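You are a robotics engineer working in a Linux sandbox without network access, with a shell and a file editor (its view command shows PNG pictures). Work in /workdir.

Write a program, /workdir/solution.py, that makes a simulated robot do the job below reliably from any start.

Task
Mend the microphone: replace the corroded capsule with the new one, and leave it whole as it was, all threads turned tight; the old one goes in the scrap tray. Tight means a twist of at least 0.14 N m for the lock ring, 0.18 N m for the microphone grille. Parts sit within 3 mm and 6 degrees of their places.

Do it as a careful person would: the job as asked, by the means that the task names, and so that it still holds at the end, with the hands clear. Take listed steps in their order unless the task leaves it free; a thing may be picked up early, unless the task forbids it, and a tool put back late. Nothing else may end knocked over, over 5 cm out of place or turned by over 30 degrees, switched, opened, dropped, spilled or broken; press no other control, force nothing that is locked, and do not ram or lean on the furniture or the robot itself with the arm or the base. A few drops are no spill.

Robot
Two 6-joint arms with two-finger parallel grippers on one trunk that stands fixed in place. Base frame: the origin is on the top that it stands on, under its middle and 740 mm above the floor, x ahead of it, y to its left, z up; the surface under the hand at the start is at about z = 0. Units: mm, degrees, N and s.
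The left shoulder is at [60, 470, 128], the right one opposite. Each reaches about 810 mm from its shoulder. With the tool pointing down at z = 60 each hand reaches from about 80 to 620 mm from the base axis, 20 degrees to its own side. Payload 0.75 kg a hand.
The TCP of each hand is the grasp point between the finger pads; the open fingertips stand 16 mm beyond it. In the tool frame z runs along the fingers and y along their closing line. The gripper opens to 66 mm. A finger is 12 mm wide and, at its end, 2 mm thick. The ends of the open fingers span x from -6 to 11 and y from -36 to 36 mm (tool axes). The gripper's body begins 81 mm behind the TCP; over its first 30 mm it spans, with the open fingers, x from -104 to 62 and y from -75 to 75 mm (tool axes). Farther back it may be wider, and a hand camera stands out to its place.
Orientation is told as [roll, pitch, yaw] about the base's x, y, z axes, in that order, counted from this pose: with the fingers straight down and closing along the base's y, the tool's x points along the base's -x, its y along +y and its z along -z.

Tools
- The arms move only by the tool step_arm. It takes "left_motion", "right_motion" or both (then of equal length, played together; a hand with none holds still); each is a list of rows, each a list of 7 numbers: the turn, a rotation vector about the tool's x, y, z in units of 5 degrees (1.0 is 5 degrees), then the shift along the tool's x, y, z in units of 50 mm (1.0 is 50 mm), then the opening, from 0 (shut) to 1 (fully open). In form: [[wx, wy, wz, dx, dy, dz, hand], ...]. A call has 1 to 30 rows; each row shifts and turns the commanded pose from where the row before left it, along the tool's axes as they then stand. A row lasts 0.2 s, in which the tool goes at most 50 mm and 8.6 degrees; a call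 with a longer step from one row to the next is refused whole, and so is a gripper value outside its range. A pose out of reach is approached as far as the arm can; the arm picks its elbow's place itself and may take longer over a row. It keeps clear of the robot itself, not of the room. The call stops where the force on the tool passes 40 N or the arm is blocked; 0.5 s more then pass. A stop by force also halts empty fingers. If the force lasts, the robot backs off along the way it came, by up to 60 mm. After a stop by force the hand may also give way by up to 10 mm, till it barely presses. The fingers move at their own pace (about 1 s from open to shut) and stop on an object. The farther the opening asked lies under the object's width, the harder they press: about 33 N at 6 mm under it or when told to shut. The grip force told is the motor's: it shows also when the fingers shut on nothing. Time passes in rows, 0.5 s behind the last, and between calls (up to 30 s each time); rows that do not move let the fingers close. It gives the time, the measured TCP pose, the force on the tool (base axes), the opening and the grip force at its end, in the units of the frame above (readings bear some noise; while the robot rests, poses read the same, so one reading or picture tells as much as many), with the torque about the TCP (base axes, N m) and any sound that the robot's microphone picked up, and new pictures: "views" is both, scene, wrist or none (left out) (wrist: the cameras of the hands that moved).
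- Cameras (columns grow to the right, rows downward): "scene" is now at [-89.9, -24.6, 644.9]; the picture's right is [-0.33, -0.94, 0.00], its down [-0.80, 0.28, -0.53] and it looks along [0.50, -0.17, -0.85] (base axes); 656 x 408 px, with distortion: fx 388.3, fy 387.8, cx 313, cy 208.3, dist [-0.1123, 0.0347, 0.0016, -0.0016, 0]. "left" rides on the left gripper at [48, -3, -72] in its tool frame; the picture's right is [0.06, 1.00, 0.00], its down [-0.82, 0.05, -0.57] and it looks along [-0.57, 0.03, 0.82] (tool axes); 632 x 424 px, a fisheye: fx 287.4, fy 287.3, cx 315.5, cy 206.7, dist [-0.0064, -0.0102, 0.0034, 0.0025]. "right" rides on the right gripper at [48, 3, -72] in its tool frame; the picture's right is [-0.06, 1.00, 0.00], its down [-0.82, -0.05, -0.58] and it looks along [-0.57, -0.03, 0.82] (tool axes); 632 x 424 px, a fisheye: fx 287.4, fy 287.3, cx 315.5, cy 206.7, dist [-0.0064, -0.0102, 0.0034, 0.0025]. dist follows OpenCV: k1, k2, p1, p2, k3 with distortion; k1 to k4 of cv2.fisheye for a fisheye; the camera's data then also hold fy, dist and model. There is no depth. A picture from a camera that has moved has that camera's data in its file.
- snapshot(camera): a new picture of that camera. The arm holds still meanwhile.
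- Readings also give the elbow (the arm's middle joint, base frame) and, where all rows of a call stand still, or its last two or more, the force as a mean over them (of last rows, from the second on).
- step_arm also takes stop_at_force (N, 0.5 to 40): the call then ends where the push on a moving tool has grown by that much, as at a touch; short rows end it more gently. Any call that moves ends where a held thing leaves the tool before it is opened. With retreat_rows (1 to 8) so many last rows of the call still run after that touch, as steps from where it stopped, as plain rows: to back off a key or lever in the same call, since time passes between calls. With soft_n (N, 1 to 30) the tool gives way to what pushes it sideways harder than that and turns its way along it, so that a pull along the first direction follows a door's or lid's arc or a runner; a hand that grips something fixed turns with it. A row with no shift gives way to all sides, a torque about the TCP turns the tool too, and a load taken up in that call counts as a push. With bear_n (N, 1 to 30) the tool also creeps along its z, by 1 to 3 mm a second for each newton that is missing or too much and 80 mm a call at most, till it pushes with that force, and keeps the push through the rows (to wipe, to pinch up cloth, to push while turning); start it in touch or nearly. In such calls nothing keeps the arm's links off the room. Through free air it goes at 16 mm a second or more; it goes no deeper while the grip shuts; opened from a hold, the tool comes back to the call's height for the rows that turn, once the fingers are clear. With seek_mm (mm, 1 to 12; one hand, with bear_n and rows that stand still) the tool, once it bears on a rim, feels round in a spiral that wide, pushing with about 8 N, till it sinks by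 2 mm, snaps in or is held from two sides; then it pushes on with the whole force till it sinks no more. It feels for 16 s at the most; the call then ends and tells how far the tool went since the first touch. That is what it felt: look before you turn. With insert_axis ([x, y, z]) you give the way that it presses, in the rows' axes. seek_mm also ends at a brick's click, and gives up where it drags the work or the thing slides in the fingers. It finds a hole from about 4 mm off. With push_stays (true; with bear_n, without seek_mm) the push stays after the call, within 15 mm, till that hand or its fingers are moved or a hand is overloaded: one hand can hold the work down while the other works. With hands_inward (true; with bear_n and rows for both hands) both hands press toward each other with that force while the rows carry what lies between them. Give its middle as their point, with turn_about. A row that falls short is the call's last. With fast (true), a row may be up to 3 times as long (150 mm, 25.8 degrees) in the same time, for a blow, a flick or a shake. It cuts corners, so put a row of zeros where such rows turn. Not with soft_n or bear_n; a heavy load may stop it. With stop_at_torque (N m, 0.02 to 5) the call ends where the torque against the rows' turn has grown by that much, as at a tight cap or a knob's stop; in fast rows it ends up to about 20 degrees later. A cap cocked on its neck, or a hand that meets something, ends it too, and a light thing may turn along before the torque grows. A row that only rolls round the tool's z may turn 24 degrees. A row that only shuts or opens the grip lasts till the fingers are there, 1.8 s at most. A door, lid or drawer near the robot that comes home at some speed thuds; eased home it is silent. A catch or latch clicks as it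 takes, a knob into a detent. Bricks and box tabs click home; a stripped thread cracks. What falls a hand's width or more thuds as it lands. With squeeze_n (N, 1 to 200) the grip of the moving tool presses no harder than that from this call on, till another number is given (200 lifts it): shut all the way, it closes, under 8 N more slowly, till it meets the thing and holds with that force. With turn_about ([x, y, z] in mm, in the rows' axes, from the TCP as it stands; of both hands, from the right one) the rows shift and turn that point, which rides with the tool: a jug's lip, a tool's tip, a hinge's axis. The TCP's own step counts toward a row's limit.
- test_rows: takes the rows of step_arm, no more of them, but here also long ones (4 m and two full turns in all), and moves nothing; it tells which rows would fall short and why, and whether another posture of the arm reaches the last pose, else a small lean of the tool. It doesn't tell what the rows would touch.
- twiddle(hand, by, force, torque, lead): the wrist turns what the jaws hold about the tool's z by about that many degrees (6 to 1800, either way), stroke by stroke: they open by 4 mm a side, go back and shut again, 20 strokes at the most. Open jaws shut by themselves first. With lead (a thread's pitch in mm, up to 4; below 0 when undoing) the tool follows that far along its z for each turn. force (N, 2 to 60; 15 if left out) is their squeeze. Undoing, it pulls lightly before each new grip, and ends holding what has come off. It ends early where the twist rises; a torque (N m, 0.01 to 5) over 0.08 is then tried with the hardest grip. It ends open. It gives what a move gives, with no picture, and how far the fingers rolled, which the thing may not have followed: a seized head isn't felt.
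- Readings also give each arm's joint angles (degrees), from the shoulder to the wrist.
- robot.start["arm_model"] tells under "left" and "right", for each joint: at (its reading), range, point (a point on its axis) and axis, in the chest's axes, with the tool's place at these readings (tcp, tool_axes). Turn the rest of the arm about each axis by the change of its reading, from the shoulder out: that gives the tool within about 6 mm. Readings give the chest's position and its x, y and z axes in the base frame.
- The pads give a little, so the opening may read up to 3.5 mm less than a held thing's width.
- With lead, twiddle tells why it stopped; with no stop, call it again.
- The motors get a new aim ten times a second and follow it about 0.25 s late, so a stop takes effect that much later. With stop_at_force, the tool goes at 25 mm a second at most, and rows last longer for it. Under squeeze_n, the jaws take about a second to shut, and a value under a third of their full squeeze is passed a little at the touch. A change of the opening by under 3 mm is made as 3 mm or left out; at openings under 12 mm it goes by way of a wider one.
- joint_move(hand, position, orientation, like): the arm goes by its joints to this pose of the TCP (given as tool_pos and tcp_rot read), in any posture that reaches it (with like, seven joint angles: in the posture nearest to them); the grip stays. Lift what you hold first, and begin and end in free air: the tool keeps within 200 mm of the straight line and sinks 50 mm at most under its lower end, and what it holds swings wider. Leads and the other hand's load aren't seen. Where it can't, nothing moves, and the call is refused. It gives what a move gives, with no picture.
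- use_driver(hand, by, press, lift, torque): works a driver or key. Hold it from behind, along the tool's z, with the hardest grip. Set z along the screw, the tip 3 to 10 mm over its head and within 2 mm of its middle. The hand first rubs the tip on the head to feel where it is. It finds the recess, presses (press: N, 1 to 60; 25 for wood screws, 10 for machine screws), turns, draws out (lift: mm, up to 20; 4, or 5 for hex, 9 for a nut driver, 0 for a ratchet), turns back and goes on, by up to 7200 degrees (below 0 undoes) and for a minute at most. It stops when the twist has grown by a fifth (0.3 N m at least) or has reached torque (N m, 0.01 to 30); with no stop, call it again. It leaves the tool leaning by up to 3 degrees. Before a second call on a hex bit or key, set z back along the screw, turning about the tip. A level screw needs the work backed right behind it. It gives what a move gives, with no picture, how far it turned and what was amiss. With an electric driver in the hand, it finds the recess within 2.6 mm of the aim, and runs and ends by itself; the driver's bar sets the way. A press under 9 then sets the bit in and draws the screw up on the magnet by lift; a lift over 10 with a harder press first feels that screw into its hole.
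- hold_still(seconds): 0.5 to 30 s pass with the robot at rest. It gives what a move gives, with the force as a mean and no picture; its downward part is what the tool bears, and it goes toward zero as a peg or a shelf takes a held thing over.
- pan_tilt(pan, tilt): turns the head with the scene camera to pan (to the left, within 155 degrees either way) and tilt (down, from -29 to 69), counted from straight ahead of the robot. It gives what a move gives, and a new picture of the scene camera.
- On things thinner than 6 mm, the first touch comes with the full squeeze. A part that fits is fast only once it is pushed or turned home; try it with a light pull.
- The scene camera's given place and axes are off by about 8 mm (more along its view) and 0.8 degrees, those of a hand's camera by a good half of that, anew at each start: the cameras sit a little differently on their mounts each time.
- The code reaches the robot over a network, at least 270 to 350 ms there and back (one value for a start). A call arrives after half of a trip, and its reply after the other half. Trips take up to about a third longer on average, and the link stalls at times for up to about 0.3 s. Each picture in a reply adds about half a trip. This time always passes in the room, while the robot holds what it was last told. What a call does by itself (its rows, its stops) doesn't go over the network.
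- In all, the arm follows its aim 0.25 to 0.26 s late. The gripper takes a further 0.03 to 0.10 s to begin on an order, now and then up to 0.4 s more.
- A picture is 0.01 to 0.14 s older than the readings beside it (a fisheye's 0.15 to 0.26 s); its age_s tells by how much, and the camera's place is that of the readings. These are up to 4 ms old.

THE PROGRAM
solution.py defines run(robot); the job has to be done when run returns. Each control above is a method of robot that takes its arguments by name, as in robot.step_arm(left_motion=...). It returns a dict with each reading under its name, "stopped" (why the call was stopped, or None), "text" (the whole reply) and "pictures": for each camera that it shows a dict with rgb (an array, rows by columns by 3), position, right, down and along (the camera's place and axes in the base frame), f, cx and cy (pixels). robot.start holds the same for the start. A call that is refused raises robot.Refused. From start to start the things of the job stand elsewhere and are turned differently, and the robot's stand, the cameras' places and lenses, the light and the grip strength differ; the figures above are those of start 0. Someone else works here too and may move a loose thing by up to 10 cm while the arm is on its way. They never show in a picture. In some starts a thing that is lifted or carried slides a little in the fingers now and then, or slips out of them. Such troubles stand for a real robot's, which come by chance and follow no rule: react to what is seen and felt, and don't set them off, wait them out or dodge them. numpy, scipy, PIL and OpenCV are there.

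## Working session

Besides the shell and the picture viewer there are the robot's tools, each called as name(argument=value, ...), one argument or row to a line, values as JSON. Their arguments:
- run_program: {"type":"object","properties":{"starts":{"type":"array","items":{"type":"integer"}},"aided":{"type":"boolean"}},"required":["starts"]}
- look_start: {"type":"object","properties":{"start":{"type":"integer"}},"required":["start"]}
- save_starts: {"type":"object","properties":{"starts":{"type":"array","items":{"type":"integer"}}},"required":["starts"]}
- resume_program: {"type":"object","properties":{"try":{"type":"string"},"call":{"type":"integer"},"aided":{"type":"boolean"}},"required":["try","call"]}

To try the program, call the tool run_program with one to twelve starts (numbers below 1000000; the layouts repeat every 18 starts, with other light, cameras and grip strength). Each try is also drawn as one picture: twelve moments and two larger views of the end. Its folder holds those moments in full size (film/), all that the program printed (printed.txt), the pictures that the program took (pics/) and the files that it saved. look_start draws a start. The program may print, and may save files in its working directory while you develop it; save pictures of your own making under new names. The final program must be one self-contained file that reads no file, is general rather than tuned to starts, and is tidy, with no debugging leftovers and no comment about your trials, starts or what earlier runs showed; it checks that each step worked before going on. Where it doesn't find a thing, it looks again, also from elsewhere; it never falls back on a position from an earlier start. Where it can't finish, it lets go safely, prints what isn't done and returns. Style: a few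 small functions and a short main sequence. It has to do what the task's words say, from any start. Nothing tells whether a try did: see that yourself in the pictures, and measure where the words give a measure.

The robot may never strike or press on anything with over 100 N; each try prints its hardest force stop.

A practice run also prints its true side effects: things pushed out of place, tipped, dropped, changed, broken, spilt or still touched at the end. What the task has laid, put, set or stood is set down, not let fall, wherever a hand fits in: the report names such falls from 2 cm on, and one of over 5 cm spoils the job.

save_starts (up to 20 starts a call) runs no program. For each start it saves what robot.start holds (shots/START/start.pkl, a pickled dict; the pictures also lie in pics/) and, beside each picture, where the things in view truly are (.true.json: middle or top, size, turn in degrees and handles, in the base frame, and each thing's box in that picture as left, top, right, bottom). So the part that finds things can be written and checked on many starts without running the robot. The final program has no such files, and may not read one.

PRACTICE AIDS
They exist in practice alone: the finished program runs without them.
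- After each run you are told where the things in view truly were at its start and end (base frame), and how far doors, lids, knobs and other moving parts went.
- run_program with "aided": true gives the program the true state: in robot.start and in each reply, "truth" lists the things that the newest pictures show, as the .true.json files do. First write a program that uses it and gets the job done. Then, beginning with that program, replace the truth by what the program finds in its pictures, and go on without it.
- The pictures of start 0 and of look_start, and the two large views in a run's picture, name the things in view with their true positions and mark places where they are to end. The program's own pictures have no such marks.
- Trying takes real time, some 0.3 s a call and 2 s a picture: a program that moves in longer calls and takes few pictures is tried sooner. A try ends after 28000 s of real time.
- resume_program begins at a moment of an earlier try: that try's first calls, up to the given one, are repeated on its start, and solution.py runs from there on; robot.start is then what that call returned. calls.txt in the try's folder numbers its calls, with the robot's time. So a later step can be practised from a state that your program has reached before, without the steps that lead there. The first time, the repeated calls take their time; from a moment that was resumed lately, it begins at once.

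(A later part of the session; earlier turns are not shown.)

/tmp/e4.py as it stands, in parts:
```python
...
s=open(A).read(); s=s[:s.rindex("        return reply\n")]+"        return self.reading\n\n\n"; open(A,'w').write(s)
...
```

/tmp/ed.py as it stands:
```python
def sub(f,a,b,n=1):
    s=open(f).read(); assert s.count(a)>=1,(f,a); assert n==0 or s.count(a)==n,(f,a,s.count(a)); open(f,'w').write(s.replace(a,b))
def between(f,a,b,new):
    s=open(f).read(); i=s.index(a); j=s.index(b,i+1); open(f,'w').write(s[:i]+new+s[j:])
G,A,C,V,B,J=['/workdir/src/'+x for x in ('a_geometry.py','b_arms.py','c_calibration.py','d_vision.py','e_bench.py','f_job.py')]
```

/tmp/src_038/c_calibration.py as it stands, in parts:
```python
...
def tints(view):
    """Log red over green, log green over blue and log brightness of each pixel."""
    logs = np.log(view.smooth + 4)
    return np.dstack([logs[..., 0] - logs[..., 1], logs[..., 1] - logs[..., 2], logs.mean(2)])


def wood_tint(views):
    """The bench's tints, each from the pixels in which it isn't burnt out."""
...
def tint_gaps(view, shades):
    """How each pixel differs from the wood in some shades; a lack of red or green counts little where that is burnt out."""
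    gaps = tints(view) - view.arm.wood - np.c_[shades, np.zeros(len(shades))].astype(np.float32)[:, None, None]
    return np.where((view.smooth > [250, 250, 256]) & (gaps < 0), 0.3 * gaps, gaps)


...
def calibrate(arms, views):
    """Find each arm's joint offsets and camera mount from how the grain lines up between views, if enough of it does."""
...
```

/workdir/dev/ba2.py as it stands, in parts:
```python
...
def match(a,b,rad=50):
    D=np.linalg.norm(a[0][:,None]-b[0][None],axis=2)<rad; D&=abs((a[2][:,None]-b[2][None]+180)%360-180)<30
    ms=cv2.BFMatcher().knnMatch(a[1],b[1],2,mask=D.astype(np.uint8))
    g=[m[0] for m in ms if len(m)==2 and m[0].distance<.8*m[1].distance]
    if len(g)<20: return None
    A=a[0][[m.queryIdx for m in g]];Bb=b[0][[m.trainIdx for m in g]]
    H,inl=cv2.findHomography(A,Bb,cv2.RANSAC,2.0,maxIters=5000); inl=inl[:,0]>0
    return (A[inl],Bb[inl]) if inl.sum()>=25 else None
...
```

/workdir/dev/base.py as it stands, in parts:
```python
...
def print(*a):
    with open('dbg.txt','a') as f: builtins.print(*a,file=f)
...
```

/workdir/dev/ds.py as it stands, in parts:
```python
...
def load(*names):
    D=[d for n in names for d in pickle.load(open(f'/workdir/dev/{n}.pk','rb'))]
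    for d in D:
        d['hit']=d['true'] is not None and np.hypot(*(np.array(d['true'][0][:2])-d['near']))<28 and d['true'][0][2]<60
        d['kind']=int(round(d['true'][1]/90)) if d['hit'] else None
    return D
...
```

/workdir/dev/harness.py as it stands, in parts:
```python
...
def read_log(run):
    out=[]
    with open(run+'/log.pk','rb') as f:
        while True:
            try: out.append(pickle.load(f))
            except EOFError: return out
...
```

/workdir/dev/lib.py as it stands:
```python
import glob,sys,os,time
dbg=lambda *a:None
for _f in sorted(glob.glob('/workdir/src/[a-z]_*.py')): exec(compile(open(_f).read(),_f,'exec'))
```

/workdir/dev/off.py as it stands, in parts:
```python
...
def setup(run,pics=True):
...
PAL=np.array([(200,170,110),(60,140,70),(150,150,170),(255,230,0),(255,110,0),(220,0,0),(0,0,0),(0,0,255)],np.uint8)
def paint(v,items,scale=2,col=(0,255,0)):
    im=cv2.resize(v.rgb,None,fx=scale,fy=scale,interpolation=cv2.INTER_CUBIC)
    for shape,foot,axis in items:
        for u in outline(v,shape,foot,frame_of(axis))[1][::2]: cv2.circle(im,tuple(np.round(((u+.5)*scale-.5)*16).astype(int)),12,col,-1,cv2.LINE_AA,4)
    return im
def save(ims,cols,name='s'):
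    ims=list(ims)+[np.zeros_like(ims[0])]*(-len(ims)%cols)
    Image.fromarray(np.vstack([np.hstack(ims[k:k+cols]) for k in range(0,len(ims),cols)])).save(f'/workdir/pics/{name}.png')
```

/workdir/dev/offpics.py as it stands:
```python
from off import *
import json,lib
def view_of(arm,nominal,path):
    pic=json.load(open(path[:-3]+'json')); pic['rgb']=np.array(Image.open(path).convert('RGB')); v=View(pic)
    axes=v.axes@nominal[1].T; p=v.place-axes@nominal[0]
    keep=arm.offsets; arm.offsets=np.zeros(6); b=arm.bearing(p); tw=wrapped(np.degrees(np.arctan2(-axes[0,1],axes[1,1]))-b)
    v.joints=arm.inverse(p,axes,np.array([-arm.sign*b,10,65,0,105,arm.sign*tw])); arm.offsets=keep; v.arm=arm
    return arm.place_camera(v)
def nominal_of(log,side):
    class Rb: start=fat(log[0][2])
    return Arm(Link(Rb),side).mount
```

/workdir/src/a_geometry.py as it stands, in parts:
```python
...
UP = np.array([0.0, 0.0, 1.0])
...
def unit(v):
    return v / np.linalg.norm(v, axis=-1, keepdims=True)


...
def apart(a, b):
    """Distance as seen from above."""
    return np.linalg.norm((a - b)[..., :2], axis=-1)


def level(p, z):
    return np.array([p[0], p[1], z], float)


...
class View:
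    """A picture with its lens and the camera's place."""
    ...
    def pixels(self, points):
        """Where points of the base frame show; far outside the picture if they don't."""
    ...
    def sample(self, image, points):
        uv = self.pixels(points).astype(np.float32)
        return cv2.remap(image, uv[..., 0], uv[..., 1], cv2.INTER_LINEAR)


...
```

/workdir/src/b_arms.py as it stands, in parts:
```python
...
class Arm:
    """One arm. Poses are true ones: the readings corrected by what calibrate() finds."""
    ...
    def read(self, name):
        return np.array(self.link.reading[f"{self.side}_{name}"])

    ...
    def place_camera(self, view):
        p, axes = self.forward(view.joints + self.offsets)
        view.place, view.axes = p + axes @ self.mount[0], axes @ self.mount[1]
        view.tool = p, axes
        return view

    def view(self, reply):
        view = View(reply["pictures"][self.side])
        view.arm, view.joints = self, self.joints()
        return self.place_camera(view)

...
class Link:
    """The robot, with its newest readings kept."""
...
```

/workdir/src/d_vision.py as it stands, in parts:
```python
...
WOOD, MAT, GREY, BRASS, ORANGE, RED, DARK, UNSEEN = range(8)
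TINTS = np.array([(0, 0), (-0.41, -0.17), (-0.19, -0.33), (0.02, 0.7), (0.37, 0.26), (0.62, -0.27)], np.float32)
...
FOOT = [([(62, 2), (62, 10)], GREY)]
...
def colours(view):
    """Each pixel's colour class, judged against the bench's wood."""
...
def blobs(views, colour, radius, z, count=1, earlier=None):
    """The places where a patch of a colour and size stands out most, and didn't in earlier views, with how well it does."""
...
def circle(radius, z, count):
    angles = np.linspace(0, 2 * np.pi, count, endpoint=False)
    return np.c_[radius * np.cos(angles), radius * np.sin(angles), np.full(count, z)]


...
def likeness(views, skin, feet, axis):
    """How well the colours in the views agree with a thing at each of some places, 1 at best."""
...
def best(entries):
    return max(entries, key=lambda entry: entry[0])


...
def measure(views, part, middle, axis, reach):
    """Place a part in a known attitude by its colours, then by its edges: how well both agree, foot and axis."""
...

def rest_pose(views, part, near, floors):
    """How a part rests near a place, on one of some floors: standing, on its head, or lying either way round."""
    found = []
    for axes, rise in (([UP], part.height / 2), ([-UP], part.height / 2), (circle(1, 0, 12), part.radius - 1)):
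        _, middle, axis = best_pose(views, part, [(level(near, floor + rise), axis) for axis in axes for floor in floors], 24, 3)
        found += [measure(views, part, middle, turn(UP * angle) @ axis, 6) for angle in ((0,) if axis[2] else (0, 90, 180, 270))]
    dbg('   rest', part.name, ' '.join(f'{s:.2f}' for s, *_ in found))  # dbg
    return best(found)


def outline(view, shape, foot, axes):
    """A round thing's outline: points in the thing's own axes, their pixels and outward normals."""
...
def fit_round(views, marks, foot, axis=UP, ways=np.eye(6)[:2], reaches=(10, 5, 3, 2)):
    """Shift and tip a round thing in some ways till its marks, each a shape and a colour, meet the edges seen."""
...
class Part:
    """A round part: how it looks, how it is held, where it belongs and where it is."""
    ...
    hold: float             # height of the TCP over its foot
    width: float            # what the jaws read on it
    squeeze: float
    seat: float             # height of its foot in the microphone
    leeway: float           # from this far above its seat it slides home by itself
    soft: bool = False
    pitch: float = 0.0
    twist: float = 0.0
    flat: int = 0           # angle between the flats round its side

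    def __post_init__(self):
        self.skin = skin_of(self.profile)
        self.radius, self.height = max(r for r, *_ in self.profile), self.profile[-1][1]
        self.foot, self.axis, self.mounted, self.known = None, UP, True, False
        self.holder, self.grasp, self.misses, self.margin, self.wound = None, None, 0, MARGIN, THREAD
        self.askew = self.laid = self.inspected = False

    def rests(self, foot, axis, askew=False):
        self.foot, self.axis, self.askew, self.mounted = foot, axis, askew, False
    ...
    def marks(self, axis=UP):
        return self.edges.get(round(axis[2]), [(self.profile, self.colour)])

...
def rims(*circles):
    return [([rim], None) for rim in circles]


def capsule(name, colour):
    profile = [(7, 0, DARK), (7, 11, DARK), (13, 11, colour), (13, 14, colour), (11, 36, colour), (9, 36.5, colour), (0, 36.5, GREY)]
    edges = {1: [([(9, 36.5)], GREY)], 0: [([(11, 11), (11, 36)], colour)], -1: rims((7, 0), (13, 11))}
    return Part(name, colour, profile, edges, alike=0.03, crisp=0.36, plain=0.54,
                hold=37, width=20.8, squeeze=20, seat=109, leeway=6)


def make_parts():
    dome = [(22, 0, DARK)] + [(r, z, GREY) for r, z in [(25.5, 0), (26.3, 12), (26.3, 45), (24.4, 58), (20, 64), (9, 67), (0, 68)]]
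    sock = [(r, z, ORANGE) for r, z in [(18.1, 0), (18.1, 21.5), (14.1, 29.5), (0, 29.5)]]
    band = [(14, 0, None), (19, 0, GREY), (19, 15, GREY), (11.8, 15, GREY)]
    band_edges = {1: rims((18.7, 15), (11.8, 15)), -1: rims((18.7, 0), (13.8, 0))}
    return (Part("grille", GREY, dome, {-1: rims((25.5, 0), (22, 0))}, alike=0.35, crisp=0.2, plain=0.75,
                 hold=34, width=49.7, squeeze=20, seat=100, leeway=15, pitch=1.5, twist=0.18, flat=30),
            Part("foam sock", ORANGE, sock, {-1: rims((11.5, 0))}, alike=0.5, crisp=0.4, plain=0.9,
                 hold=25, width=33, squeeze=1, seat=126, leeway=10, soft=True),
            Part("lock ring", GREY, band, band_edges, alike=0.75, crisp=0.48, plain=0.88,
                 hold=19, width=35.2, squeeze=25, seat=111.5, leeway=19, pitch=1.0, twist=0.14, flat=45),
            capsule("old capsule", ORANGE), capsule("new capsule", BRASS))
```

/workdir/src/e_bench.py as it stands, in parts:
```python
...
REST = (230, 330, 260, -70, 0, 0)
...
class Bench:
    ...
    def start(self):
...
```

```bash
cd /workdir && cat > dev/nolog.py <<'E'
import sys; sys.path.insert(0,'/workdir/dev')
from offpics import *
import glob
def rebuild(run,startno):
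    class Rb: start=pickle.load(open(f'/workdir/shots/{startno}/start.pkl','rb'))
    link=Link(Rb); arms=[Arm(link,s) for s in ('left','right')]; nom={a.side:a.mount for a in arms}; by={a.side:a for a in arms}
    def get(name):
        side=name.split('_')[1]; v=view_of(by[side],nom[side],f'/workdir/runs/{run}/pics/{name}.png'); v.name=name; return v
    names=[os.path.basename(f)[:-4] for f in sorted(glob.glob(f'/workdir/runs/{run}/pics/*.png'))][3:]
    first=[get(n) for n in names[:18]]
    for a in arms: a.wood=wood_tint([v for v in first if v.arm is a])
    key=f'/workdir/dev/cache_n{run}.pk'
    if not os.path.exists(key):
        calibrate(arms,first); pickle.dump([(a.offsets,a.mount) for a in arms],open(key,'wb'))
    for a,(o,m) in zip(arms,pickle.load(open(key,'rb'))): a.offsets,a.mount=o,m
    for v in first: v.arm.place_camera(v)
    return arms,first,get
E
cat > /tmp/a1.py <<'E'
import sys; sys.path.insert(0,'/workdir/dev')
from nolog import *
arms,first,get=rebuild('061_start4001',4001)
print([a.wood for a in arms])
P={p.name:p for p in make_parts()}; old=P['old capsule']
mic=blobs(first,GREY,62,8)[0][0]; ims=[]
for n in ('205_right','231_right','343_right','370_right','283_left','291_left','389_right','393_right'):
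    v=get(n); c=colours(v)
    ims+= [cv2.resize(v.rgb[40:240,220:420],None,fx=1.5,fy=1.5),cv2.resize(PAL[c][40:240,220:420],None,fx=1.5,fy=1.5,interpolation=0)]
    if 'right' in n and n<'380':
        q,m,_=fit_round([v],FOOT,mic,reaches=(12,6,3,2)); f=level(m,109)
        ways=np.c_[[unit(np.cross(UP,f-v.place)),UP],np.zeros((2,3))]
        q,ff,_=fit_round([v],old.marks(),f,ways=ways,reaches=(6,3,2)); print(n,round(q,2),(ff-f).round(1),likeness([v],old.skin,ff[None],UP))
save(ims,4)
E
python /tmp/a1.py
```

```text
[array([0.18, 0.45, 5.04], dtype=float32), array([0.2 , 0.43, 5.09], dtype=float32)]
205_right 0.23 [-2.4  0.8 -4.2] [0.12]
231_right 0.59 [ 0.4 -0.1 -1. ] [0.18]
343_right 0.44 [ 1.1 -0.2 -0.3] [0.31]
370_right 0.48 [ 0.2 -0.  -0.3] [0.27]
```

View /workdir/pics/s.png

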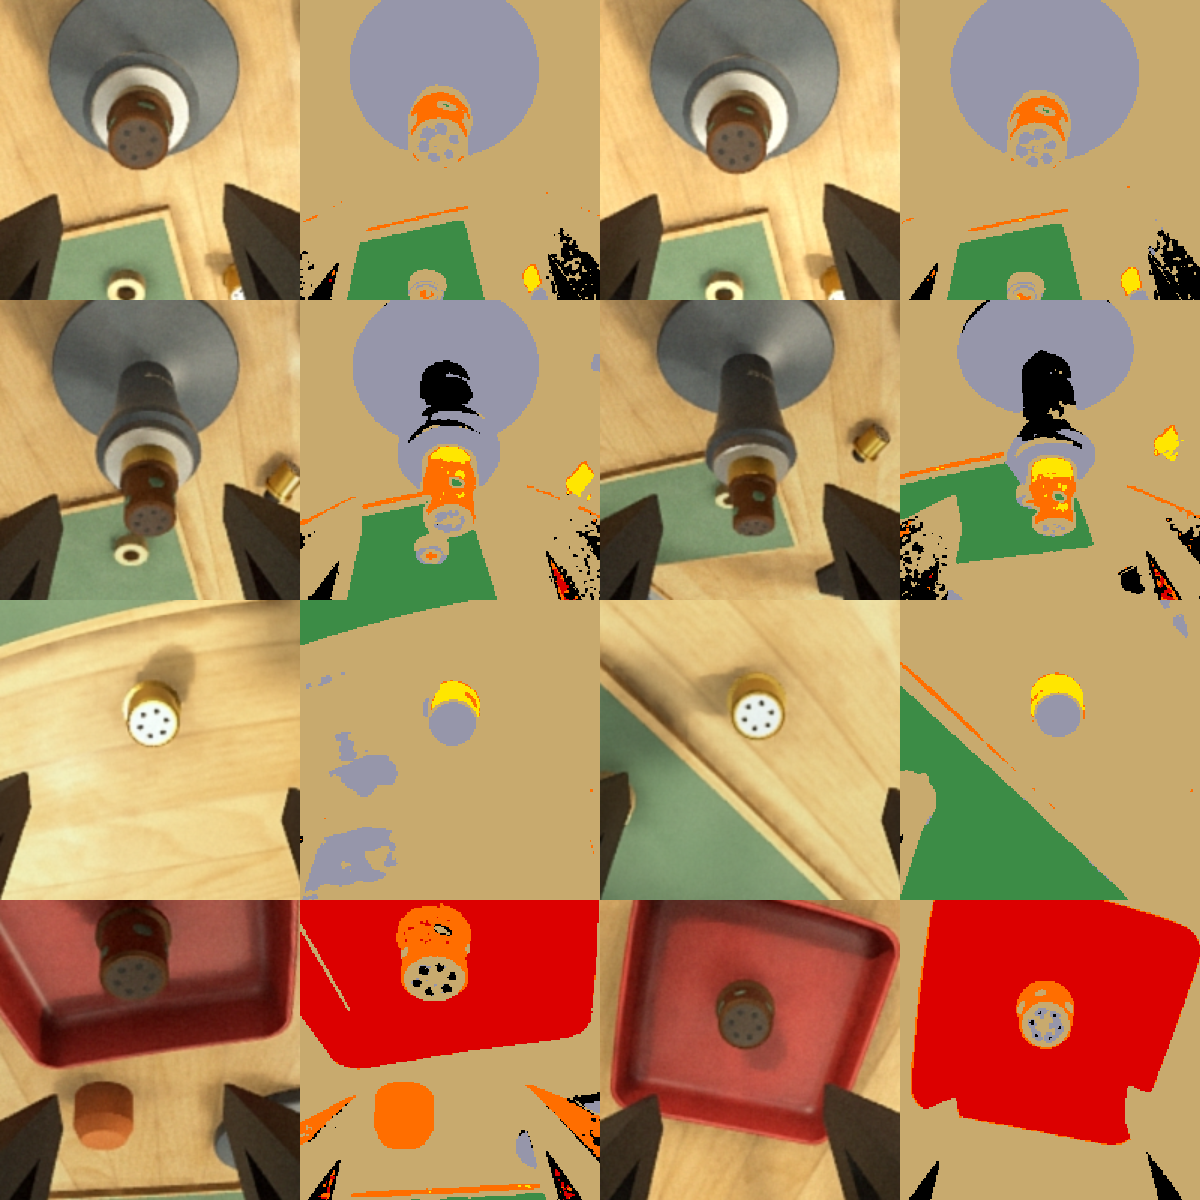

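```bash
cd /workdir && cat > dev/oldset.py <<'E'
import sys,re,glob; sys.path.insert(0,'/workdir/dev')
from off import *
out=[]
def vec(s): return np.array([float(x) for x in s.split()])
for run in sys.argv[2:]:
    if not os.path.exists(f'/workdir/runs/{run}/log.pk'): continue
    L=open(f'/workdir/runs/{run}/dbg.txt').read().split('\n'); cases=[]; n=None; mic=None; last=''
    for i,l in enumerate(L):
        if m:=re.match(r'\s+\[(\d+)\] \d+_',l): n=int(m[1]); last=l
        elif m:=re.match(r'\s+mic \[(.*?)\]',l): mic=level(vec(m[1]),0)
        elif (m:=re.match(r'\s+mounted (old capsule|new capsule) 0 likeness (\S+) edges (\S+)',l)) and n: cases.append((n,'mounted',m[1],mic+UP*109,UP,last,float(m[2]),float(m[3])))
        elif (m:=re.match(r'\s+part (old capsule|new capsule) score (\S+) flipped \S+ \[(.*?)\] \[(.*?)\]',l)) and n: cases.append((n,'part',m[1],vec(m[3]),unit(vec(m[4])),last,float(m[2]),0))
        elif (m:=re.match(r'\s+in hand new capsule',l)) and n and i+1<len(L) and (k:=re.match(r'\s+mic \[(.*?)\]',L[i+1])): cases.append((n,'empty','none',level(vec(k[1]),109),UP,last,0,0))
    if not cases: continue
    log=read_log('/workdir/runs/'+run)
    key='/workdir/dev/cache_%s.pk'%abs(int(fat(log[0][2])['pictures']['left']['rgb'].sum()))
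    try: log,arms,views=setup(run,{c[0] for c in cases})
    except Exception as e: print(run,e); continue
    for c in cases:
        v=[v for v in views if v.n==c[0]]
        if v: v=v[0]; out.append((run,*c[1:],dict(lens=dict(v.lens),place=v.place,axes=v.axes,tool=v.tool,wood=v.arm.wood,file=v.file)))
pickle.dump(out,open('/tmp/old_%s.pk'%sys.argv[1],'wb'))
E
A=$(cd runs; ls -d 060_* 059_* 054_* 045_* | tr '\n' ' '); B=$(cd runs; ls -d 050_* 049_* 038_* 037_* 056_* | tr '\n' ' '); echo $A $B | wc -w
time (OMP_NUM_THREADS=1 python dev/oldset.py a $A & OMP_NUM_THREADS=1 python dev/oldset.py b $B; wait) 2>&1 | tail; ls -la /tmp/old_*
```

```text
66
-rw-r--r-- 1 agent agent 177114558 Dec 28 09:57 /tmp/old_a.pk
-rw-r--r-- 1 agent agent 181140511 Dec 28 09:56 /tmp/old_b.pk
real	1m50.200s
user	3m1.946s
sys	0m6.245s
```

```bash
cd /workdir && cat > dev/oldlib.py <<'E'
import sys,re,glob; sys.path.insert(0,'/workdir/dev')
from nolog import *
P={p.name:p for p in make_parts()}
def mk(d):
    v=View(d['lens']); v.place,v.axes,v.tool=d['place'],d['axes'],d['tool']
    class A: wood=d['wood']
    v.arm=A; return v
cases=sum((pickle.load(open(f,'rb')) for f in sorted(glob.glob('/tmp/old_*.pk'))),[])
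E
cat > /tmp/a2.py <<'E'
import sys; sys.path.insert(0,'/workdir/dev')
from nolog import *
arms,first,get=rebuild('061_start4001',4001); mic=blobs(first,GREY,62,8)[0][0]; out=[]
def d(v): return dict(lens=dict(v.lens),place=v.place,axes=v.axes,tool=v.tool,wood=v.arm.wood,file=v.name)
for n in ('205_right','231_right','232_right','258_right','341_right','343_right','368_right','370_right'):
    v=get(n); m=fit_round([v],FOOT,mic,reaches=(12,6,3,2))[1]; out.append(('061_4001','mounted','old capsule',level(m,109),UP,'O[1,1,127]',0,0,d(v)))
P={p.name:p for p in make_parts()}
for n in ('283_left','287_left','291_left','296_left'):
    v=get(n); s,f,a=measure([v],P['new capsule'],level(blobs(first,BRASS,12,22)[0][0],18),UP,14); out.append(('061_4001','part','new capsule',f,UP,'',s,0,d(v)))
tray=blobs(first,RED,58,12)[0][0]
for n in ('389_right','393_right','398_right','402_right','861_right','865_right','869_right'):
    v=get(n); s,f,a=measure([v],P['old capsule'],level(tray,22),UP,14); print(n,s,f); out.append(('061_4001','part','old capsule',f,UP,'',s,0,d(v)))
pickle.dump(out,open('/tmp/old_c.pk','wb'))
E
python /tmp/a2.py; cat > /tmp/a3.py <<'E'
import sys; sys.path.insert(0,'/workdir/dev')
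from oldlib import *
import collections
D=collections.defaultdict(list)
for run,kind,name,foot,axis,last,s,q,d in cases:
    if axis[2]<0.9 or name=='none' or (kind=='part' and s<0.6): continue
    v=mk(d); g=tints(v)-v.arm.wood
    top=v.sample(g.astype(np.float32),(foot+np.vstack([circle(r,36.5,20) for r in (1,2.5,7.5)]))[None])[0]
    side=circle(11.5,25,40); side=side[side[:,:2]@(v.place-foot)[:2]/np.linalg.norm((v.place-foot)[:2])>5]
    sd=v.sample(g.astype(np.float32),(foot+side)[None])[0]
    D[name,kind].append(np.r_[np.median(top,0),np.median(sd,0)])
for k,v in D.items():
    print(k,len(v)); print(np.percentile(v,[0,5,50,95,100],axis=0).round(2))
E
python /tmp/a3.py
```

```text
389_right 0.40844604882978197 [ 268.41 -193.81    3.75]
393_right 0.9436123893046258 [ 271.56 -195.25    3.75]
398_right 0.8703486398013047 [ 271.24 -194.46    3.75]
402_right 1.1368069999584791 [ 271.29 -195.22    3.75]
861_right 0.9684928663342359 [ 271.45 -195.48    3.75]
865_right 0.9086256466471699 [ 271.32 -194.94    3.75]
869_right 1.036433497651608 [ 271.01 -195.24    3.75]
('old capsule', 'mounted') 85
[[-0.14 -0.29 -1.03 -0.19 -0.32 -2.14]
 [-0.07 -0.26 -0.87 -0.14 -0.26 -1.41]
 [-0.05 -0.23 -0.69  0.13  0.07 -1.06]
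 [-0.01 -0.19 -0.57  0.3   0.34 -0.32]
 [ 0.14  0.04 -0.38  0.4   0.5   0.08]]
('old capsule', 'part') 90
[[-0.07 -0.25 -1.08  0.09 -0.29 -1.87]
 [-0.06 -0.24 -0.91  0.14  0.03 -1.75]
 [-0.05 -0.22 -0.75  0.42  0.13 -1.35]
 [-0.02 -0.19 -0.67  0.67  0.23 -1.  ]
 [ 0.21  0.09 -0.63  0.81  0.27 -0.82]]
('new capsule', 'part') 89
[[-0.26 -0.44 -0.51 -0.04  0.01 -1.01]
 [-0.24 -0.43  0.34  0.    0.38 -0.81]
 [-0.2  -0.34  0.47  0.12  0.46 -0.57]
 [-0.18 -0.3   0.57  0.19  0.67 -0.37]
 [ 0.09  0.51  0.61  0.21  0.71 -0.14]]
('new capsule', 'mounted') 68
[[-0.27 -0.41 -0.14 -0.14 -0.26 -0.85]
 [-0.23 -0.39  0.01 -0.01  0.16 -0.79]
 [-0.2  -0.32  0.43  0.07  0.29 -0.47]
 [-0.13  0.22  0.53  0.2   0.9  -0.13]
 [-0.    0.37  0.59  0.22  0.92 -0.04]]
```

```bash
cd /workdir && cat > /tmp/a4.py <<'E'
import sys; sys.path.insert(0,'/workdir/dev')
from oldlib import *
import lib,collections
def variant(bmax,lmax):
    def colours(view):
        if not hasattr(view, "classes"):
            gaps = tint_gaps(view, TINTS)
            view.classes, light = (gaps[..., 0] ** 2 + gaps[..., 1] ** 2).argmin(0).astype(np.uint8), gaps[0, ..., 2]
            view.classes[(view.classes == WOOD) & (gaps[0,...,1] < bmax) & (light < lmax)] = GREY
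            view.classes[(view.classes == GREY) & (light < -0.9) | (view.classes < GREY) & (light < -1.45)] = DARK
        return view.classes
    lib.colours=colours
def mounted(v,part,foot):
    ways=np.c_[[unit(np.cross(UP,foot-v.place)),UP],np.zeros((2,3))]
    q,f,_=fit_round([v],part.marks(),foot,ways=ways,reaches=(6,3,2)); return likeness([v],part.skin,f[None],UP)[0],q,(f-foot)[2]
for var in eval(sys.argv[1]):
    variant(*var); D=collections.defaultdict(list); print('VAR',var)
    for run,kind,name,foot,axis,last,s,q,d in cases:
        if run in('045_start2006','045_start2008'): kind='odd'
        v=mk(d)
        if kind=='mounted' and name=='old capsule' or kind=='empty': D[kind].append((*mounted(v,P['old capsule'],foot),run))
        elif kind=='odd' and foot[2]>100 and name!='none': D[kind].append((*mounted(v,P[name],foot),run))
        elif kind=='part' and name=='old capsule' and axis[2]>0.9 and s>0.3: D['tray'].append((measure([v],P[name],foot+UP*18,UP,14)[0],0,0,run))
    for k,r in D.items():
        a=np.array([x[:3] for x in r]); print('  ',k,len(r),*[np.percentile(a[:,i],[0,5,50,95,100]).round(2) for i in range(3)])
E
(OMP_NUM_THREADS=1 python /tmp/a4.py "[(-9,0),(-0.14,-0.5)]" > /tmp/o1 & OMP_NUM_THREADS=1 python /tmp/a4.py "[(-0.1,-0.5),(-0.17,-0.45)]" > /tmp/o2; wait); cat /tmp/o1 /tmp/o2
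```

```text
VAR (-9, 0)
   mounted 78 [-0.13  0.11  0.28  0.45  0.48] [0.   0.27 0.72 0.89 0.98] [-6.15 -3.23 -0.35  2.01  2.51]
   tray 90 [0.39 0.89 1.19 1.42 1.49] [0. 0. 0. 0. 0.] [0. 0. 0. 0. 0.]
   empty 62 [-0.3  -0.2  -0.14 -0.02  0.02] [0.   0.08 0.27 0.32 0.35] [-20.44 -19.72 -18.12   5.77   8.1 ]
   odd 12 [-0.    0.02  0.13  0.27  0.36] [0.19 0.2  0.26 0.55 0.78] [-6.72 -6.35 -0.89  3.08  4.23]
VAR (-0.14, -0.5)
   mounted 78 [-0.1   0.18  0.29  0.48  0.53] [0.   0.31 0.56 0.79 0.94] [-6.73 -3.35  1.08  3.65  4.81]
   tray 90 [0.69 0.84 1.03 1.23 1.46] [0. 0. 0. 0. 0.] [0. 0. 0. 0. 0.]
   empty 62 [-0.3  -0.2  -0.14 -0.02  0.02] [0.   0.08 0.27 0.31 0.35] [-20.44 -19.64 -18.19   5.77   8.1 ]
   odd 12 [-0.02  0.02  0.13  0.3   0.42] [0.19 0.2  0.25 0.5  0.71] [-7.54 -6.85 -0.28  2.81  3.63]
VAR (-0.1, -0.5)
   mounted 78 [0.06 0.19 0.3  0.5  0.53] [0.15 0.31 0.48 0.75 0.86] [-6.92 -2.86  1.7   4.17 16.65]
   tray 90 [0.64 0.83 1.   1.21 1.29] [0. 0. 0. 0. 0.] [0. 0. 0. 0. 0.]
   empty 62 [-0.3  -0.2  -0.14 -0.02  0.02] [0.   0.08 0.27 0.32 0.35] [-20.44 -19.8  -18.2    5.77   8.1 ]
   odd 12 [0.01 0.03 0.15 0.31 0.43] [0.19 0.19 0.24 0.5  0.68] [-7.02 -6.37  0.39  3.11  4.1 ]
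VAR (-0.17, -0.45)
   mounted 78 [-0.1   0.18  0.32  0.49  0.52] [0.   0.32 0.63 0.85 0.93] [-5.81 -3.38 -0.25  3.41  4.03]
   tray 90 [0.79 0.91 1.1  1.37 1.54] [0. 0. 0. 0. 0.] [0. 0. 0. 0. 0.]
   empty 62 [-0.3  -0.2  -0.14 -0.02  0.02] [0.   0.08 0.27 0.32 0.35] [-20.44 -19.72 -18.14   5.77   8.1 ]
   odd 12 [-0.01  0.02  0.13  0.26  0.37] [0.19 0.2  0.24 0.5  0.71] [-6.82 -6.42 -0.3   3.08  4.23]
```

```bash
cd /workdir && cat > /tmp/a5.py <<'E'
exec(open('/tmp/a4.py').read().split('for var in')[0])
old=P['old capsule']; hull=[(13,11),(13,14),(11,36)]
M={'hull':[(hull,None)],'hull2':[([(12.7,11),(12.7,14),(10.7,36)],None)],'rim':rims((11,36)),'body':[([(11,14),(11,36)],None)],'now':[([(9,36.5)],GREY)]}
for var,mk_ in eval(sys.argv[1]):
    variant(*var); old.edges[1]=M[mk_]; D=collections.defaultdict(list); print('VAR',var,mk_)
    for run,kind,name,foot,axis,last,s,q,d in cases:
        if run in('045_start2006','045_start2008'): kind='odd'
        v=mk(d)
        if kind=='mounted' and name=='old capsule' or kind=='empty': D[kind].append((*mounted(v,old,foot),run))
        elif kind=='odd' and foot[2]>100 and name=='old capsule': D[kind].append((*mounted(v,old,foot),run))
        elif kind=='part' and name=='old capsule' and axis[2]>0.9 and s>0.3:
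            r=measure([v],old,foot+UP*18,UP,14); D['tray'].append((r[0],apart(r[1],foot),0,run))
    for k,r in D.items():
        a=np.array([x[:3] for x in r]); print('  ',k,len(r),*[np.percentile(a[:,i],[0,5,50,95,100]).round(2) for i in range(3)])
    print('    ',[(x[3],*np.round(x[:3],2).tolist()) for x in sorted(D['mounted'],key=lambda x:x[0]+x[1])[:5]])
E
(OMP_NUM_THREADS=1 python /tmp/a5.py "[((-0.17,-0.45),'hull'),((-0.17,-0.45),'rim')]" > /tmp/o1 & OMP_NUM_THREADS=1 python /tmp/a5.py "[((-9,0),'hull'),((-0.17,-0.45),'now')]" > /tmp/o2; wait); cat /tmp/o1 /tmp/o2
```

```text
VAR (-0.17, -0.45) hull
   mounted 78 [-0.11  0.2   0.35  0.52  0.56] [0.27 0.55 0.83 0.93 0.99] [-3.88 -2.73 -1.49  0.46  5.61]
   tray 90 [0.79 1.19 1.46 1.57 1.64] [0.08 0.2  0.5  1.18 8.53] [0. 0. 0. 0. 0.]
   empty 62 [-0.3  -0.29 -0.16 -0.12 -0.05] [0.19 0.3  0.46 0.63 0.64] [-15.86 -13.82  -7.98   3.98   7.89]
   odd 7 [-0.11 -0.1   0.1   0.37  0.44] [0.31 0.32 0.44 0.67 0.68] [-1.06 -0.44  1.66 10.19 10.69]
     [('038_start41', -0.11, 0.34, -0.73), ('038_start39', 0.2, 0.27, 5.61), ('038_start39', 0.2, 0.27, 5.41), ('038_start39', 0.11, 0.52, 1.64), ('060_start3016', 0.4, 0.55, -0.4)]
VAR (-0.17, -0.45) rim
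   mounted 78 [-0.01  0.2   0.35  0.52  0.57] [0.3  0.47 0.68 0.88 0.9 ] [-3.67 -2.63 -1.56  1.85  8.76]
   tray 90 [0.78 0.98 1.27 1.45 1.53] [0.1  0.27 0.57 1.19 8.4 ] [0. 0. 0. 0. 0.]
   empty 62 [-0.3  -0.2  -0.16 -0.08 -0.03] [0.18 0.19 0.39 0.54 0.62] [-13.19 -12.13  -8.78   6.77   9.23]
   odd 7 [-0.01 -0.    0.12  0.35  0.43] [0.44 0.44 0.46 0.8  0.92] [-10.72  -7.84   0.33   0.86   0.9 ]
     [('038_start39', 0.05, 0.32, 7.53), ('038_start41', -0.01, 0.51, 8.76), ('049_start2003', 0.23, 0.3, 3.29), ('038_start39', 0.21, 0.39, -2.01), ('038_start39', 0.23, 0.38, -2.27)]
VAR (-9, 0) hull
   mounted 78 [-0.12  0.12  0.3   0.48  0.54] [0.27 0.55 0.83 0.93 0.99] [-3.88 -2.73 -1.49  0.46  5.61]
   tray 90 [0.77 1.17 1.41 1.51 1.55] [0.08 0.2  0.5  1.18 8.53] [0. 0. 0. 0. 0.]
   empty 62 [-0.3  -0.29 -0.16 -0.12 -0.05] [0.19 0.3  0.46 0.63 0.64] [-15.86 -13.82  -7.98   3.98   7.89]
   odd 7 [-0.11 -0.1   0.1   0.36  0.41] [0.31 0.32 0.44 0.67 0.68] [-1.06 -0.44  1.66 10.19 10.69]
     [('038_start41', -0.12, 0.34, -0.73), ('038_start39', 0.2, 0.27, 5.61), ('038_start39', 0.2, 0.27, 5.41), ('038_start39', 0.1, 0.52, 1.64), ('060_start3016', 0.37, 0.55, -0.4)]
VAR (-0.17, -0.45) now
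   mounted 78 [-0.1   0.18  0.32  0.49  0.52] [0.   0.32 0.63 0.85 0.93] [-5.81 -3.38 -0.25  3.41  4.03]
   tray 90 [0.79 0.91 1.1  1.37 1.54] [ 0.03  0.07  0.3   1.37 10.14] [0. 0. 0. 0. 0.]
   empty 62 [-0.3  -0.2  -0.14 -0.02  0.02] [0.   0.08 0.27 0.32 0.35] [-20.44 -19.72 -18.14   5.77   8.1 ]
   odd 7 [-0.01  0.01  0.12  0.31  0.37] [0.22 0.23 0.31 0.59 0.71] [-6.82 -6.6  -1.34  1.23  1.67]
     [('038_start41', -0.1, 0.0, 0.0), ('038_start39', 0.15, 0.27, -0.76), ('038_start39', 0.22, 0.32, -0.49), ('038_start39', 0.25, 0.31, -0.83), ('054_start2004', 0.14, 0.48, 1.91)]
```

```bash
cd /workdir && cat > /tmp/a6.py <<'E'
exec(open('/tmp/a4.py').read().split('for var in')[0])
old=P['old capsule']; hull=[(13,11),(13,14),(11,36)]; old.edges[1]=[(hull,None)]; variant(-9,0); ims=[]
for run,kind,name,foot,axis,last,s,q,d in cases:
    if kind=='mounted' and name=='old capsule' and run in ('038_start39','038_start41','060_start3016','061_4001'):
        v=mk(d); r=mounted(v,old,foot); print(run,np.round(r,2),re.findall(r' [OR]\[\S+',last))
        if run!='061_4001' or len(ims)<8:
            u=v.pixels(foot+UP*20).astype(int)*2; im=paint(v,[(hull,foot,UP)]); im=cv2.copyMakeBorder(im,160,160,160,160,0); ims.append(im[u[1]:u[1]+320,u[0]:u[0]+320])
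save(ims,4)
E
python /tmp/a6.py
```

```text
060_start3016 [ 0.37  0.55 -0.4 ] [' R[288,214,16]-45', ' O[311,52,127]-56']
038_start39 [0.1  0.52 1.64] [' R[150,42,139]102/36', ' O[151,39,127]-67']
038_start39 [0.2  0.27 5.61] [' R[150,42,139]102/36', ' O[151,39,127]-67']
038_start39 [0.2  0.27 5.41] [' R[150,42,139]102/36', ' O[151,39,127]-67']
038_start41 [-0.12  0.34 -0.73] [' R[196,-100,7]150', ' O[172,-5,127]-59']
061_4001 [ 0.19  0.86 -1.86] []
061_4001 [ 0.21  0.85 -2.05] []
061_4001 [ 0.24  0.86 -1.94] []
061_4001 [ 0.16  0.85 -2.3 ] []
061_4001 [ 0.17  0.88 -2.01] []
061_4001 [ 0.37  0.85 -1.25] []
061_4001 [ 0.12  0.83 -1.91] []
061_4001 [ 0.26  0.78 -0.8 ] []
```

View /workdir/pics/s.png

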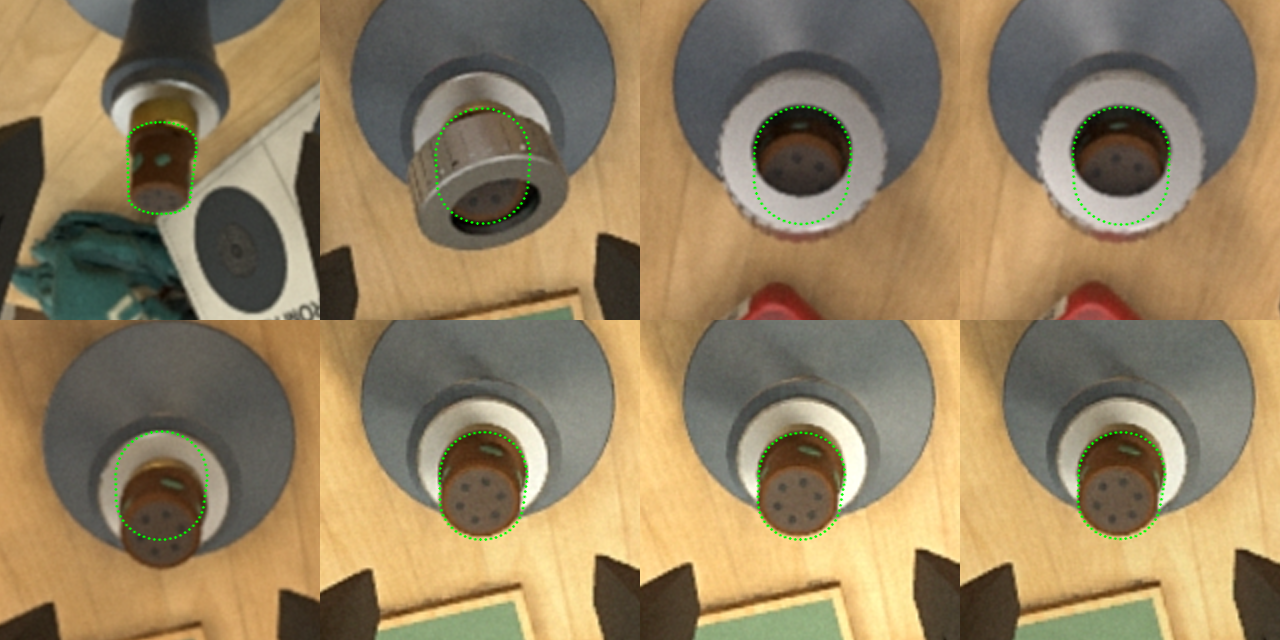

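```bash
cd /workdir && cat > dev/inspset.py <<'E'
import sys,re,glob; sys.path.insert(0,'/workdir/dev')
from off import *
out=[]
def vec(s): return np.array([float(x) for x in s.split()])
for run in sys.argv[2:]:
    if not os.path.exists(f'/workdir/runs/{run}/log.pk'): continue
    L=open(f'/workdir/runs/{run}/dbg.txt').read().split('\n'); cases=[]; ns=[]; last=''; mic=None
    for i,l in enumerate(L):
        if m:=re.match(r'\s+\[(\d+)\] \d+_',l): ns.append(int(m[1])); last+=l
        elif m:=re.match(r'\s+inspect (old capsule|new capsule) \[(.*?)\] -> (\S+) \[(.*?)\] \[(.*?)\]',l):
            cases.append((ns[-3:],m[1],vec(m[2]),float(m[3]),vec(m[4]),vec(m[5]),last,mic))
        elif m:=re.match(r'\s+mic \[(.*?)\]',l): mic=level(vec(m[1]),0)
        if not re.match(r'\s+(\[\d+\] \d+_|rest|REST)',l) and not l.startswith('REST'): ns=[]; last=''
    if not any(c[1][0]=='o' for c in cases) and len(cases)<2: continue
    try: log,arms,views=setup(run,{n for c in cases for n in c[0]})
    except Exception as e: print(run,e); continue
    for c in cases:
        vs=[v for v in views if v.n in c[0]]
        if vs: out.append((run,*c[1:],[dict(lens=dict(v.lens),place=v.place,axes=v.axes,tool=v.tool,wood=v.arm.wood,file=v.file) for v in vs]))
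pickle.dump(out,open('/tmp/insp_%s.pk'%sys.argv[1],'wb')); print(len(out))
E
A=$(cd runs; ls -d 060_* 059_* 054_* 045_* | tr '\n' ' '); B=$(cd runs; ls -d 050_* 049_* 038_* 037_* 056_* 057_* | tr '\n' ' ')
(OMP_NUM_THREADS=1 python dev/inspset.py a $A & OMP_NUM_THREADS=1 python dev/inspset.py b $B; wait) 2>&1 | tail
cat > /tmp/a7.py <<'E'
import sys,re,glob; sys.path.insert(0,'/workdir/dev')
from nolog import *
P={p.name:p for p in make_parts()}; old,new=P['old capsule'],P['new capsule']
def mk(d):
    v=View(d['lens']); v.place,v.axes,v.tool=d['place'],d['axes'],d['tool']
    class A: wood=d['wood']
    v.arm=A; return v
old.edges[1]=[([(13,11),(13,14),(11,36)],None)]
for run,name,near,s,foot,axis,last,mic,ds in pickle.load(open(f'/tmp/insp_{sys.argv[1]}.pk','rb')):
    vs=[mk(d) for d in ds]; T={k:re.findall(' '+k+r'\[(-?\d+),(-?\d+),(-?\d+)\]',last) for k in 'ON'}
    T={k:np.array(v[-1],float) for k,v in T.items() if v}
    what=[k+('s' if 16<t[2]<32 and abs(axis[2])>.9 else 'l') for k,t in T.items() if apart(t,near)<35 and t[2]<60]
    fl=[round(foot[2]) if s>0.6 and axis[2]>0.9 else round(foot[2]-12) if s>0.6 and abs(axis[2])<.1 else 0]
    row=[]
    for part,twin in ((old,new),(new,old)):
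        sc,f,a=rest_pose(vs,part,near,fl); row.append('%s %.2f up%.0f own %.2f twin %.2f'%(part.name[:3],sc,a[2],likeness(vs,part.skin,f[None],a)[0],likeness(vs,twin.skin,f[None],a)[0]))
    print(run[:3]+run[9:],name[:3],'was %.2f up%.0f'%(s,axis[2]),what,'|',' | '.join(row),flush=True)
E
(OMP_NUM_THREADS=1 python /tmp/a7.py a > /tmp/o1 & OMP_NUM_THREADS=1 python /tmp/a7.py b > /tmp/o2; wait); cat /tmp/o1 /tmp/o2 | wc -l
```

```text
100
87
187
```

```bash
cd /workdir && cat > /tmp/a8.py <<'E'
import re,collections,numpy as np
D=collections.defaultdict(list)
for l in open('/tmp/o1').readlines()+open('/tmp/o2').readlines():
    m=re.match(r"(\S+) (\w+) was (\S+) up(\S+) \[(.*?)\] \| old (\S+) up(\S+) own (\S+) twin (\S+) \| new (\S+) up(\S+) own (\S+) twin (\S+)",l)
    if not m: print(l); continue
    w=m[5].replace("'",'')
    D[w].append((m[1],m[2],*map(float,m.groups()[2:4]),*map(float,m.groups()[5:])))
for k,v in D.items():
    a=np.array([r[2:] for r in v]); print(repr(k),len(v))
    for n,c in (('oldscore',2),('old own',4),('old twin',5),('newscore',6),('new own',8),('new twin',9)): print('    ',n,np.percentile(a[:,c],[0,10,50,90,100]).round(2))
    print('     own-twin old',np.percentile(a[:,4]-a[:,5],[0,10,50,90,100]).round(2),'new',np.percentile(a[:,8]-a[:,9],[0,10,50,90,100]).round(2))
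for k in D:
    if 'O' in k:
        for r in D[k]:
            if r[1]=='old' and (abs(r[3])!=abs(r[5]) or r[4]<0.7): print(k,r)
print([r for r in D[''] if r[4]>0.5])
E
python /tmp/a8.py
```

```text
'Ns' 57
     oldscore [0.58 0.68 0.75 0.81 0.91]
     old own [0.07 0.12 0.18 0.2  0.3 ]
     old twin [0.33 0.34 0.41 0.44 0.54]
     newscore [0.91 1.06 1.25 1.4  1.46]
     new own [0.29 0.38 0.43 0.47 0.54]
     new twin [0.07 0.16 0.21 0.23 0.31]
     own-twin old [-0.47 -0.27 -0.23 -0.19 -0.03] new [-0.02  0.17  0.23  0.28  0.47]
'Os' 54
     oldscore [0.94 1.22 1.38 1.46 1.52]
     old own [0.27 0.37 0.46 0.52 0.56]
     old twin [-0.1   0.    0.07  0.12  0.14]
     newscore [0.54 0.74 0.91 1.01 1.07]
     new own [-0.11  0.    0.06  0.12  0.13]
     new twin [0.24 0.34 0.42 0.49 0.51]
     own-twin old [0.21 0.33 0.39 0.43 0.48] new [-0.44 -0.4  -0.36 -0.3  -0.2 ]
'Nl' 26
     oldscore [-0.04  0.1   0.23  0.3   0.36]
     old own [-0.17 -0.16 -0.14 -0.1   0.16]
     old twin [-0.11 -0.02  0.05  0.14  0.53]
     newscore [0.81 0.9  1.1  1.23 1.39]
     new own [0.33 0.38 0.49 0.6  0.64]
     new twin [-0.14 -0.12 -0.09 -0.02  0.  ]
     own-twin old [-0.67 -0.23 -0.17 -0.1   0.  ] new [0.45 0.48 0.57 0.66 0.7 ]
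'' 24
     oldscore [-0.13 -0.11  0.    0.24  0.4 ]
     old own [-0.25 -0.24 -0.23 -0.03  0.15]
     old twin [-0.25 -0.24 -0.24  0.04  0.15]
     newscore [-0.24 -0.22 -0.12  0.16  0.7 ]
     new own [-0.25 -0.25 -0.24  0.05  0.47]
     new twin [-0.25 -0.25 -0.24  0.05  0.17]
     own-twin old [-0.16 -0.03  0.    0.03  0.05] new [-0.03 -0.01  0.    0.    0.3 ]
'Ol' 26
     oldscore [0.97 1.   1.06 1.1  1.16]
     old own [0.39 0.5  0.53 0.56 0.69]
     old twin [-0.13 -0.11 -0.08 -0.06 -0.05]
     newscore [-0.1  -0.06  0.13  0.2   0.27]
     new own [-0.18 -0.18 -0.06  0.16  0.17]
     new twin [-0.09 -0.06  0.14  0.17  0.19]
     own-twin old [0.5  0.58 0.62 0.64 0.77] new [-0.26 -0.23 -0.14  0.    0.  ]
[]
```

```bash
cd /workdir && cat /tmp/o1 /tmp/o2 | grep "'Ns'" | awk '{d=$(NF-2)-$NF; if (d<0.16) print}'; cat /tmp/o1 /tmp/o2 | grep "\[\]" | awk '$(NF-5)>0.4'
```

```text
0452003 new was 1.23 up1 ['Ns'] | old 0.80 up1 own 0.20 twin 0.38 | new 1.15 up1 own 0.35 twin 0.22
0593014 new was 1.40 up1 ['Ns'] | old 0.81 up1 own 0.22 twin 0.43 | new 1.40 up1 own 0.39 twin 0.24
0371017 new was 1.38 up1 ['Ns'] | old 0.84 up1 own 0.22 twin 0.39 | new 1.39 up1 own 0.36 twin 0.23
03725 new was 1.03 up1 ['Ns'] | old 0.91 up1 own 0.30 twin 0.33 | new 1.02 up1 own 0.29 twin 0.31
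0502017 new was 1.11 up1 ['Ns'] | old 0.80 up1 own 0.23 twin 0.38 | new 1.11 up1 own 0.33 twin 0.24
0502013 new was 0.84 up1 [] | old 0.40 up1 own -0.01 twin 0.15 | new 0.70 up1 own 0.47 twin 0.17
```

```bash
cd /workdir && python - <<'E'
exec(open('/tmp/ed.py').read())
sub(V,'''def rest_pose(views, part, near, floors):''','''def mistaken(views, part, foot, axis):
    """Whether a standing capsule is the other one: the new one's top is bright, the old one's dull."""
    face = (foot + circle(7.5, part.height, 20))[None]
    light = np.median([view.sample(tints(view)[..., 2], face) - view.arm.wood[2] for view in views])
    return axis[2] > 0.9 and part.sheen * (light + 0.22) < 0


def rest_pose(views, part, near, floors):''')
sub(V,'''    return best(found)


def outline''','''    score, foot, axis = best(found)
    return 0 if mistaken(views, part, foot, axis) else score, foot, axis


def outline''')
sub(V,'''    flat: int = 0           # angle between the flats round its side
''','''    flat: int = 0           # angle between the flats round its side
    sheen: int = 0          # 1 for a bright top, -1 for a dull one
''')
between(V,'def capsule(name, colour):','def make_parts','''def capsule(name, colour, standing, crisp, sheen):
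    profile = [(7, 0, DARK), (7, 11, DARK), (13, 11, colour), (13, 14, colour), (11, 36, colour), (9, 36.5, colour), (0, 36.5, GREY)]
    edges = {1: [standing], 0: [([(11, 11), (11, 36)], colour)], -1: rims((7, 0), (13, 11))}
    return Part(name, colour, profile, edges, alike=0.03, crisp=crisp, plain=0.54,
                hold=37, width=20.8, squeeze=20, seat=109, leeway=6, sheen=sheen)


''')
sub(V,'''            capsule("old capsule", ORANGE), capsule("new capsule", BRASS))''','''            capsule("old capsule", ORANGE, ([(13, 11), (13, 14), (11, 36)], None), crisp=0.45, sheen=-1),
            capsule("new capsule", BRASS, ([(9, 36.5)], GREY), crisp=0.38, sheen=1))''')
E
cat > /tmp/a9.py <<'E'
import sys; sys.path.insert(0,'/workdir/dev')
from oldlib import *
import collections
D=collections.defaultdict(list)
def light(views,foot):
    face = (foot + circle(7.5, 36.5, 20))[None]
    return np.median([view.sample(tints(view)[..., 2], face) - view.arm.wood[2] for view in views])
for f in 'ab':
  for run,name,near,s,foot,axis,last,mic,ds in pickle.load(open(f'/tmp/insp_{f}.pk','rb')):
    if s>0.6 and axis[2]>0.9: D[name].append((round(float(light([mk(d) for d in ds],foot)),2),run))
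for k,v in D.items(): v.sort(); print(k,len(v),v[:3],v[len(v)//2],v[-3:])
E
python /tmp/a9.py
```

```text
new capsule 57 [(0.26, '037_start25'), (0.29, '060_start3014'), (0.32, '059_start3014')] (0.43, '060_start3016') [(0.55, '050_start2015'), (0.55, '054_start2004'), (0.57, '037_start1019')]
old capsule 54 [(-0.89, '054_start2006'), (-0.84, '038_start37'), (-0.82, '054_start2004')] (-0.75, '050_start2014') [(-0.66, '037_start1001'), (-0.65, '045_start2007'), (-0.63, '060_start3015')]
```

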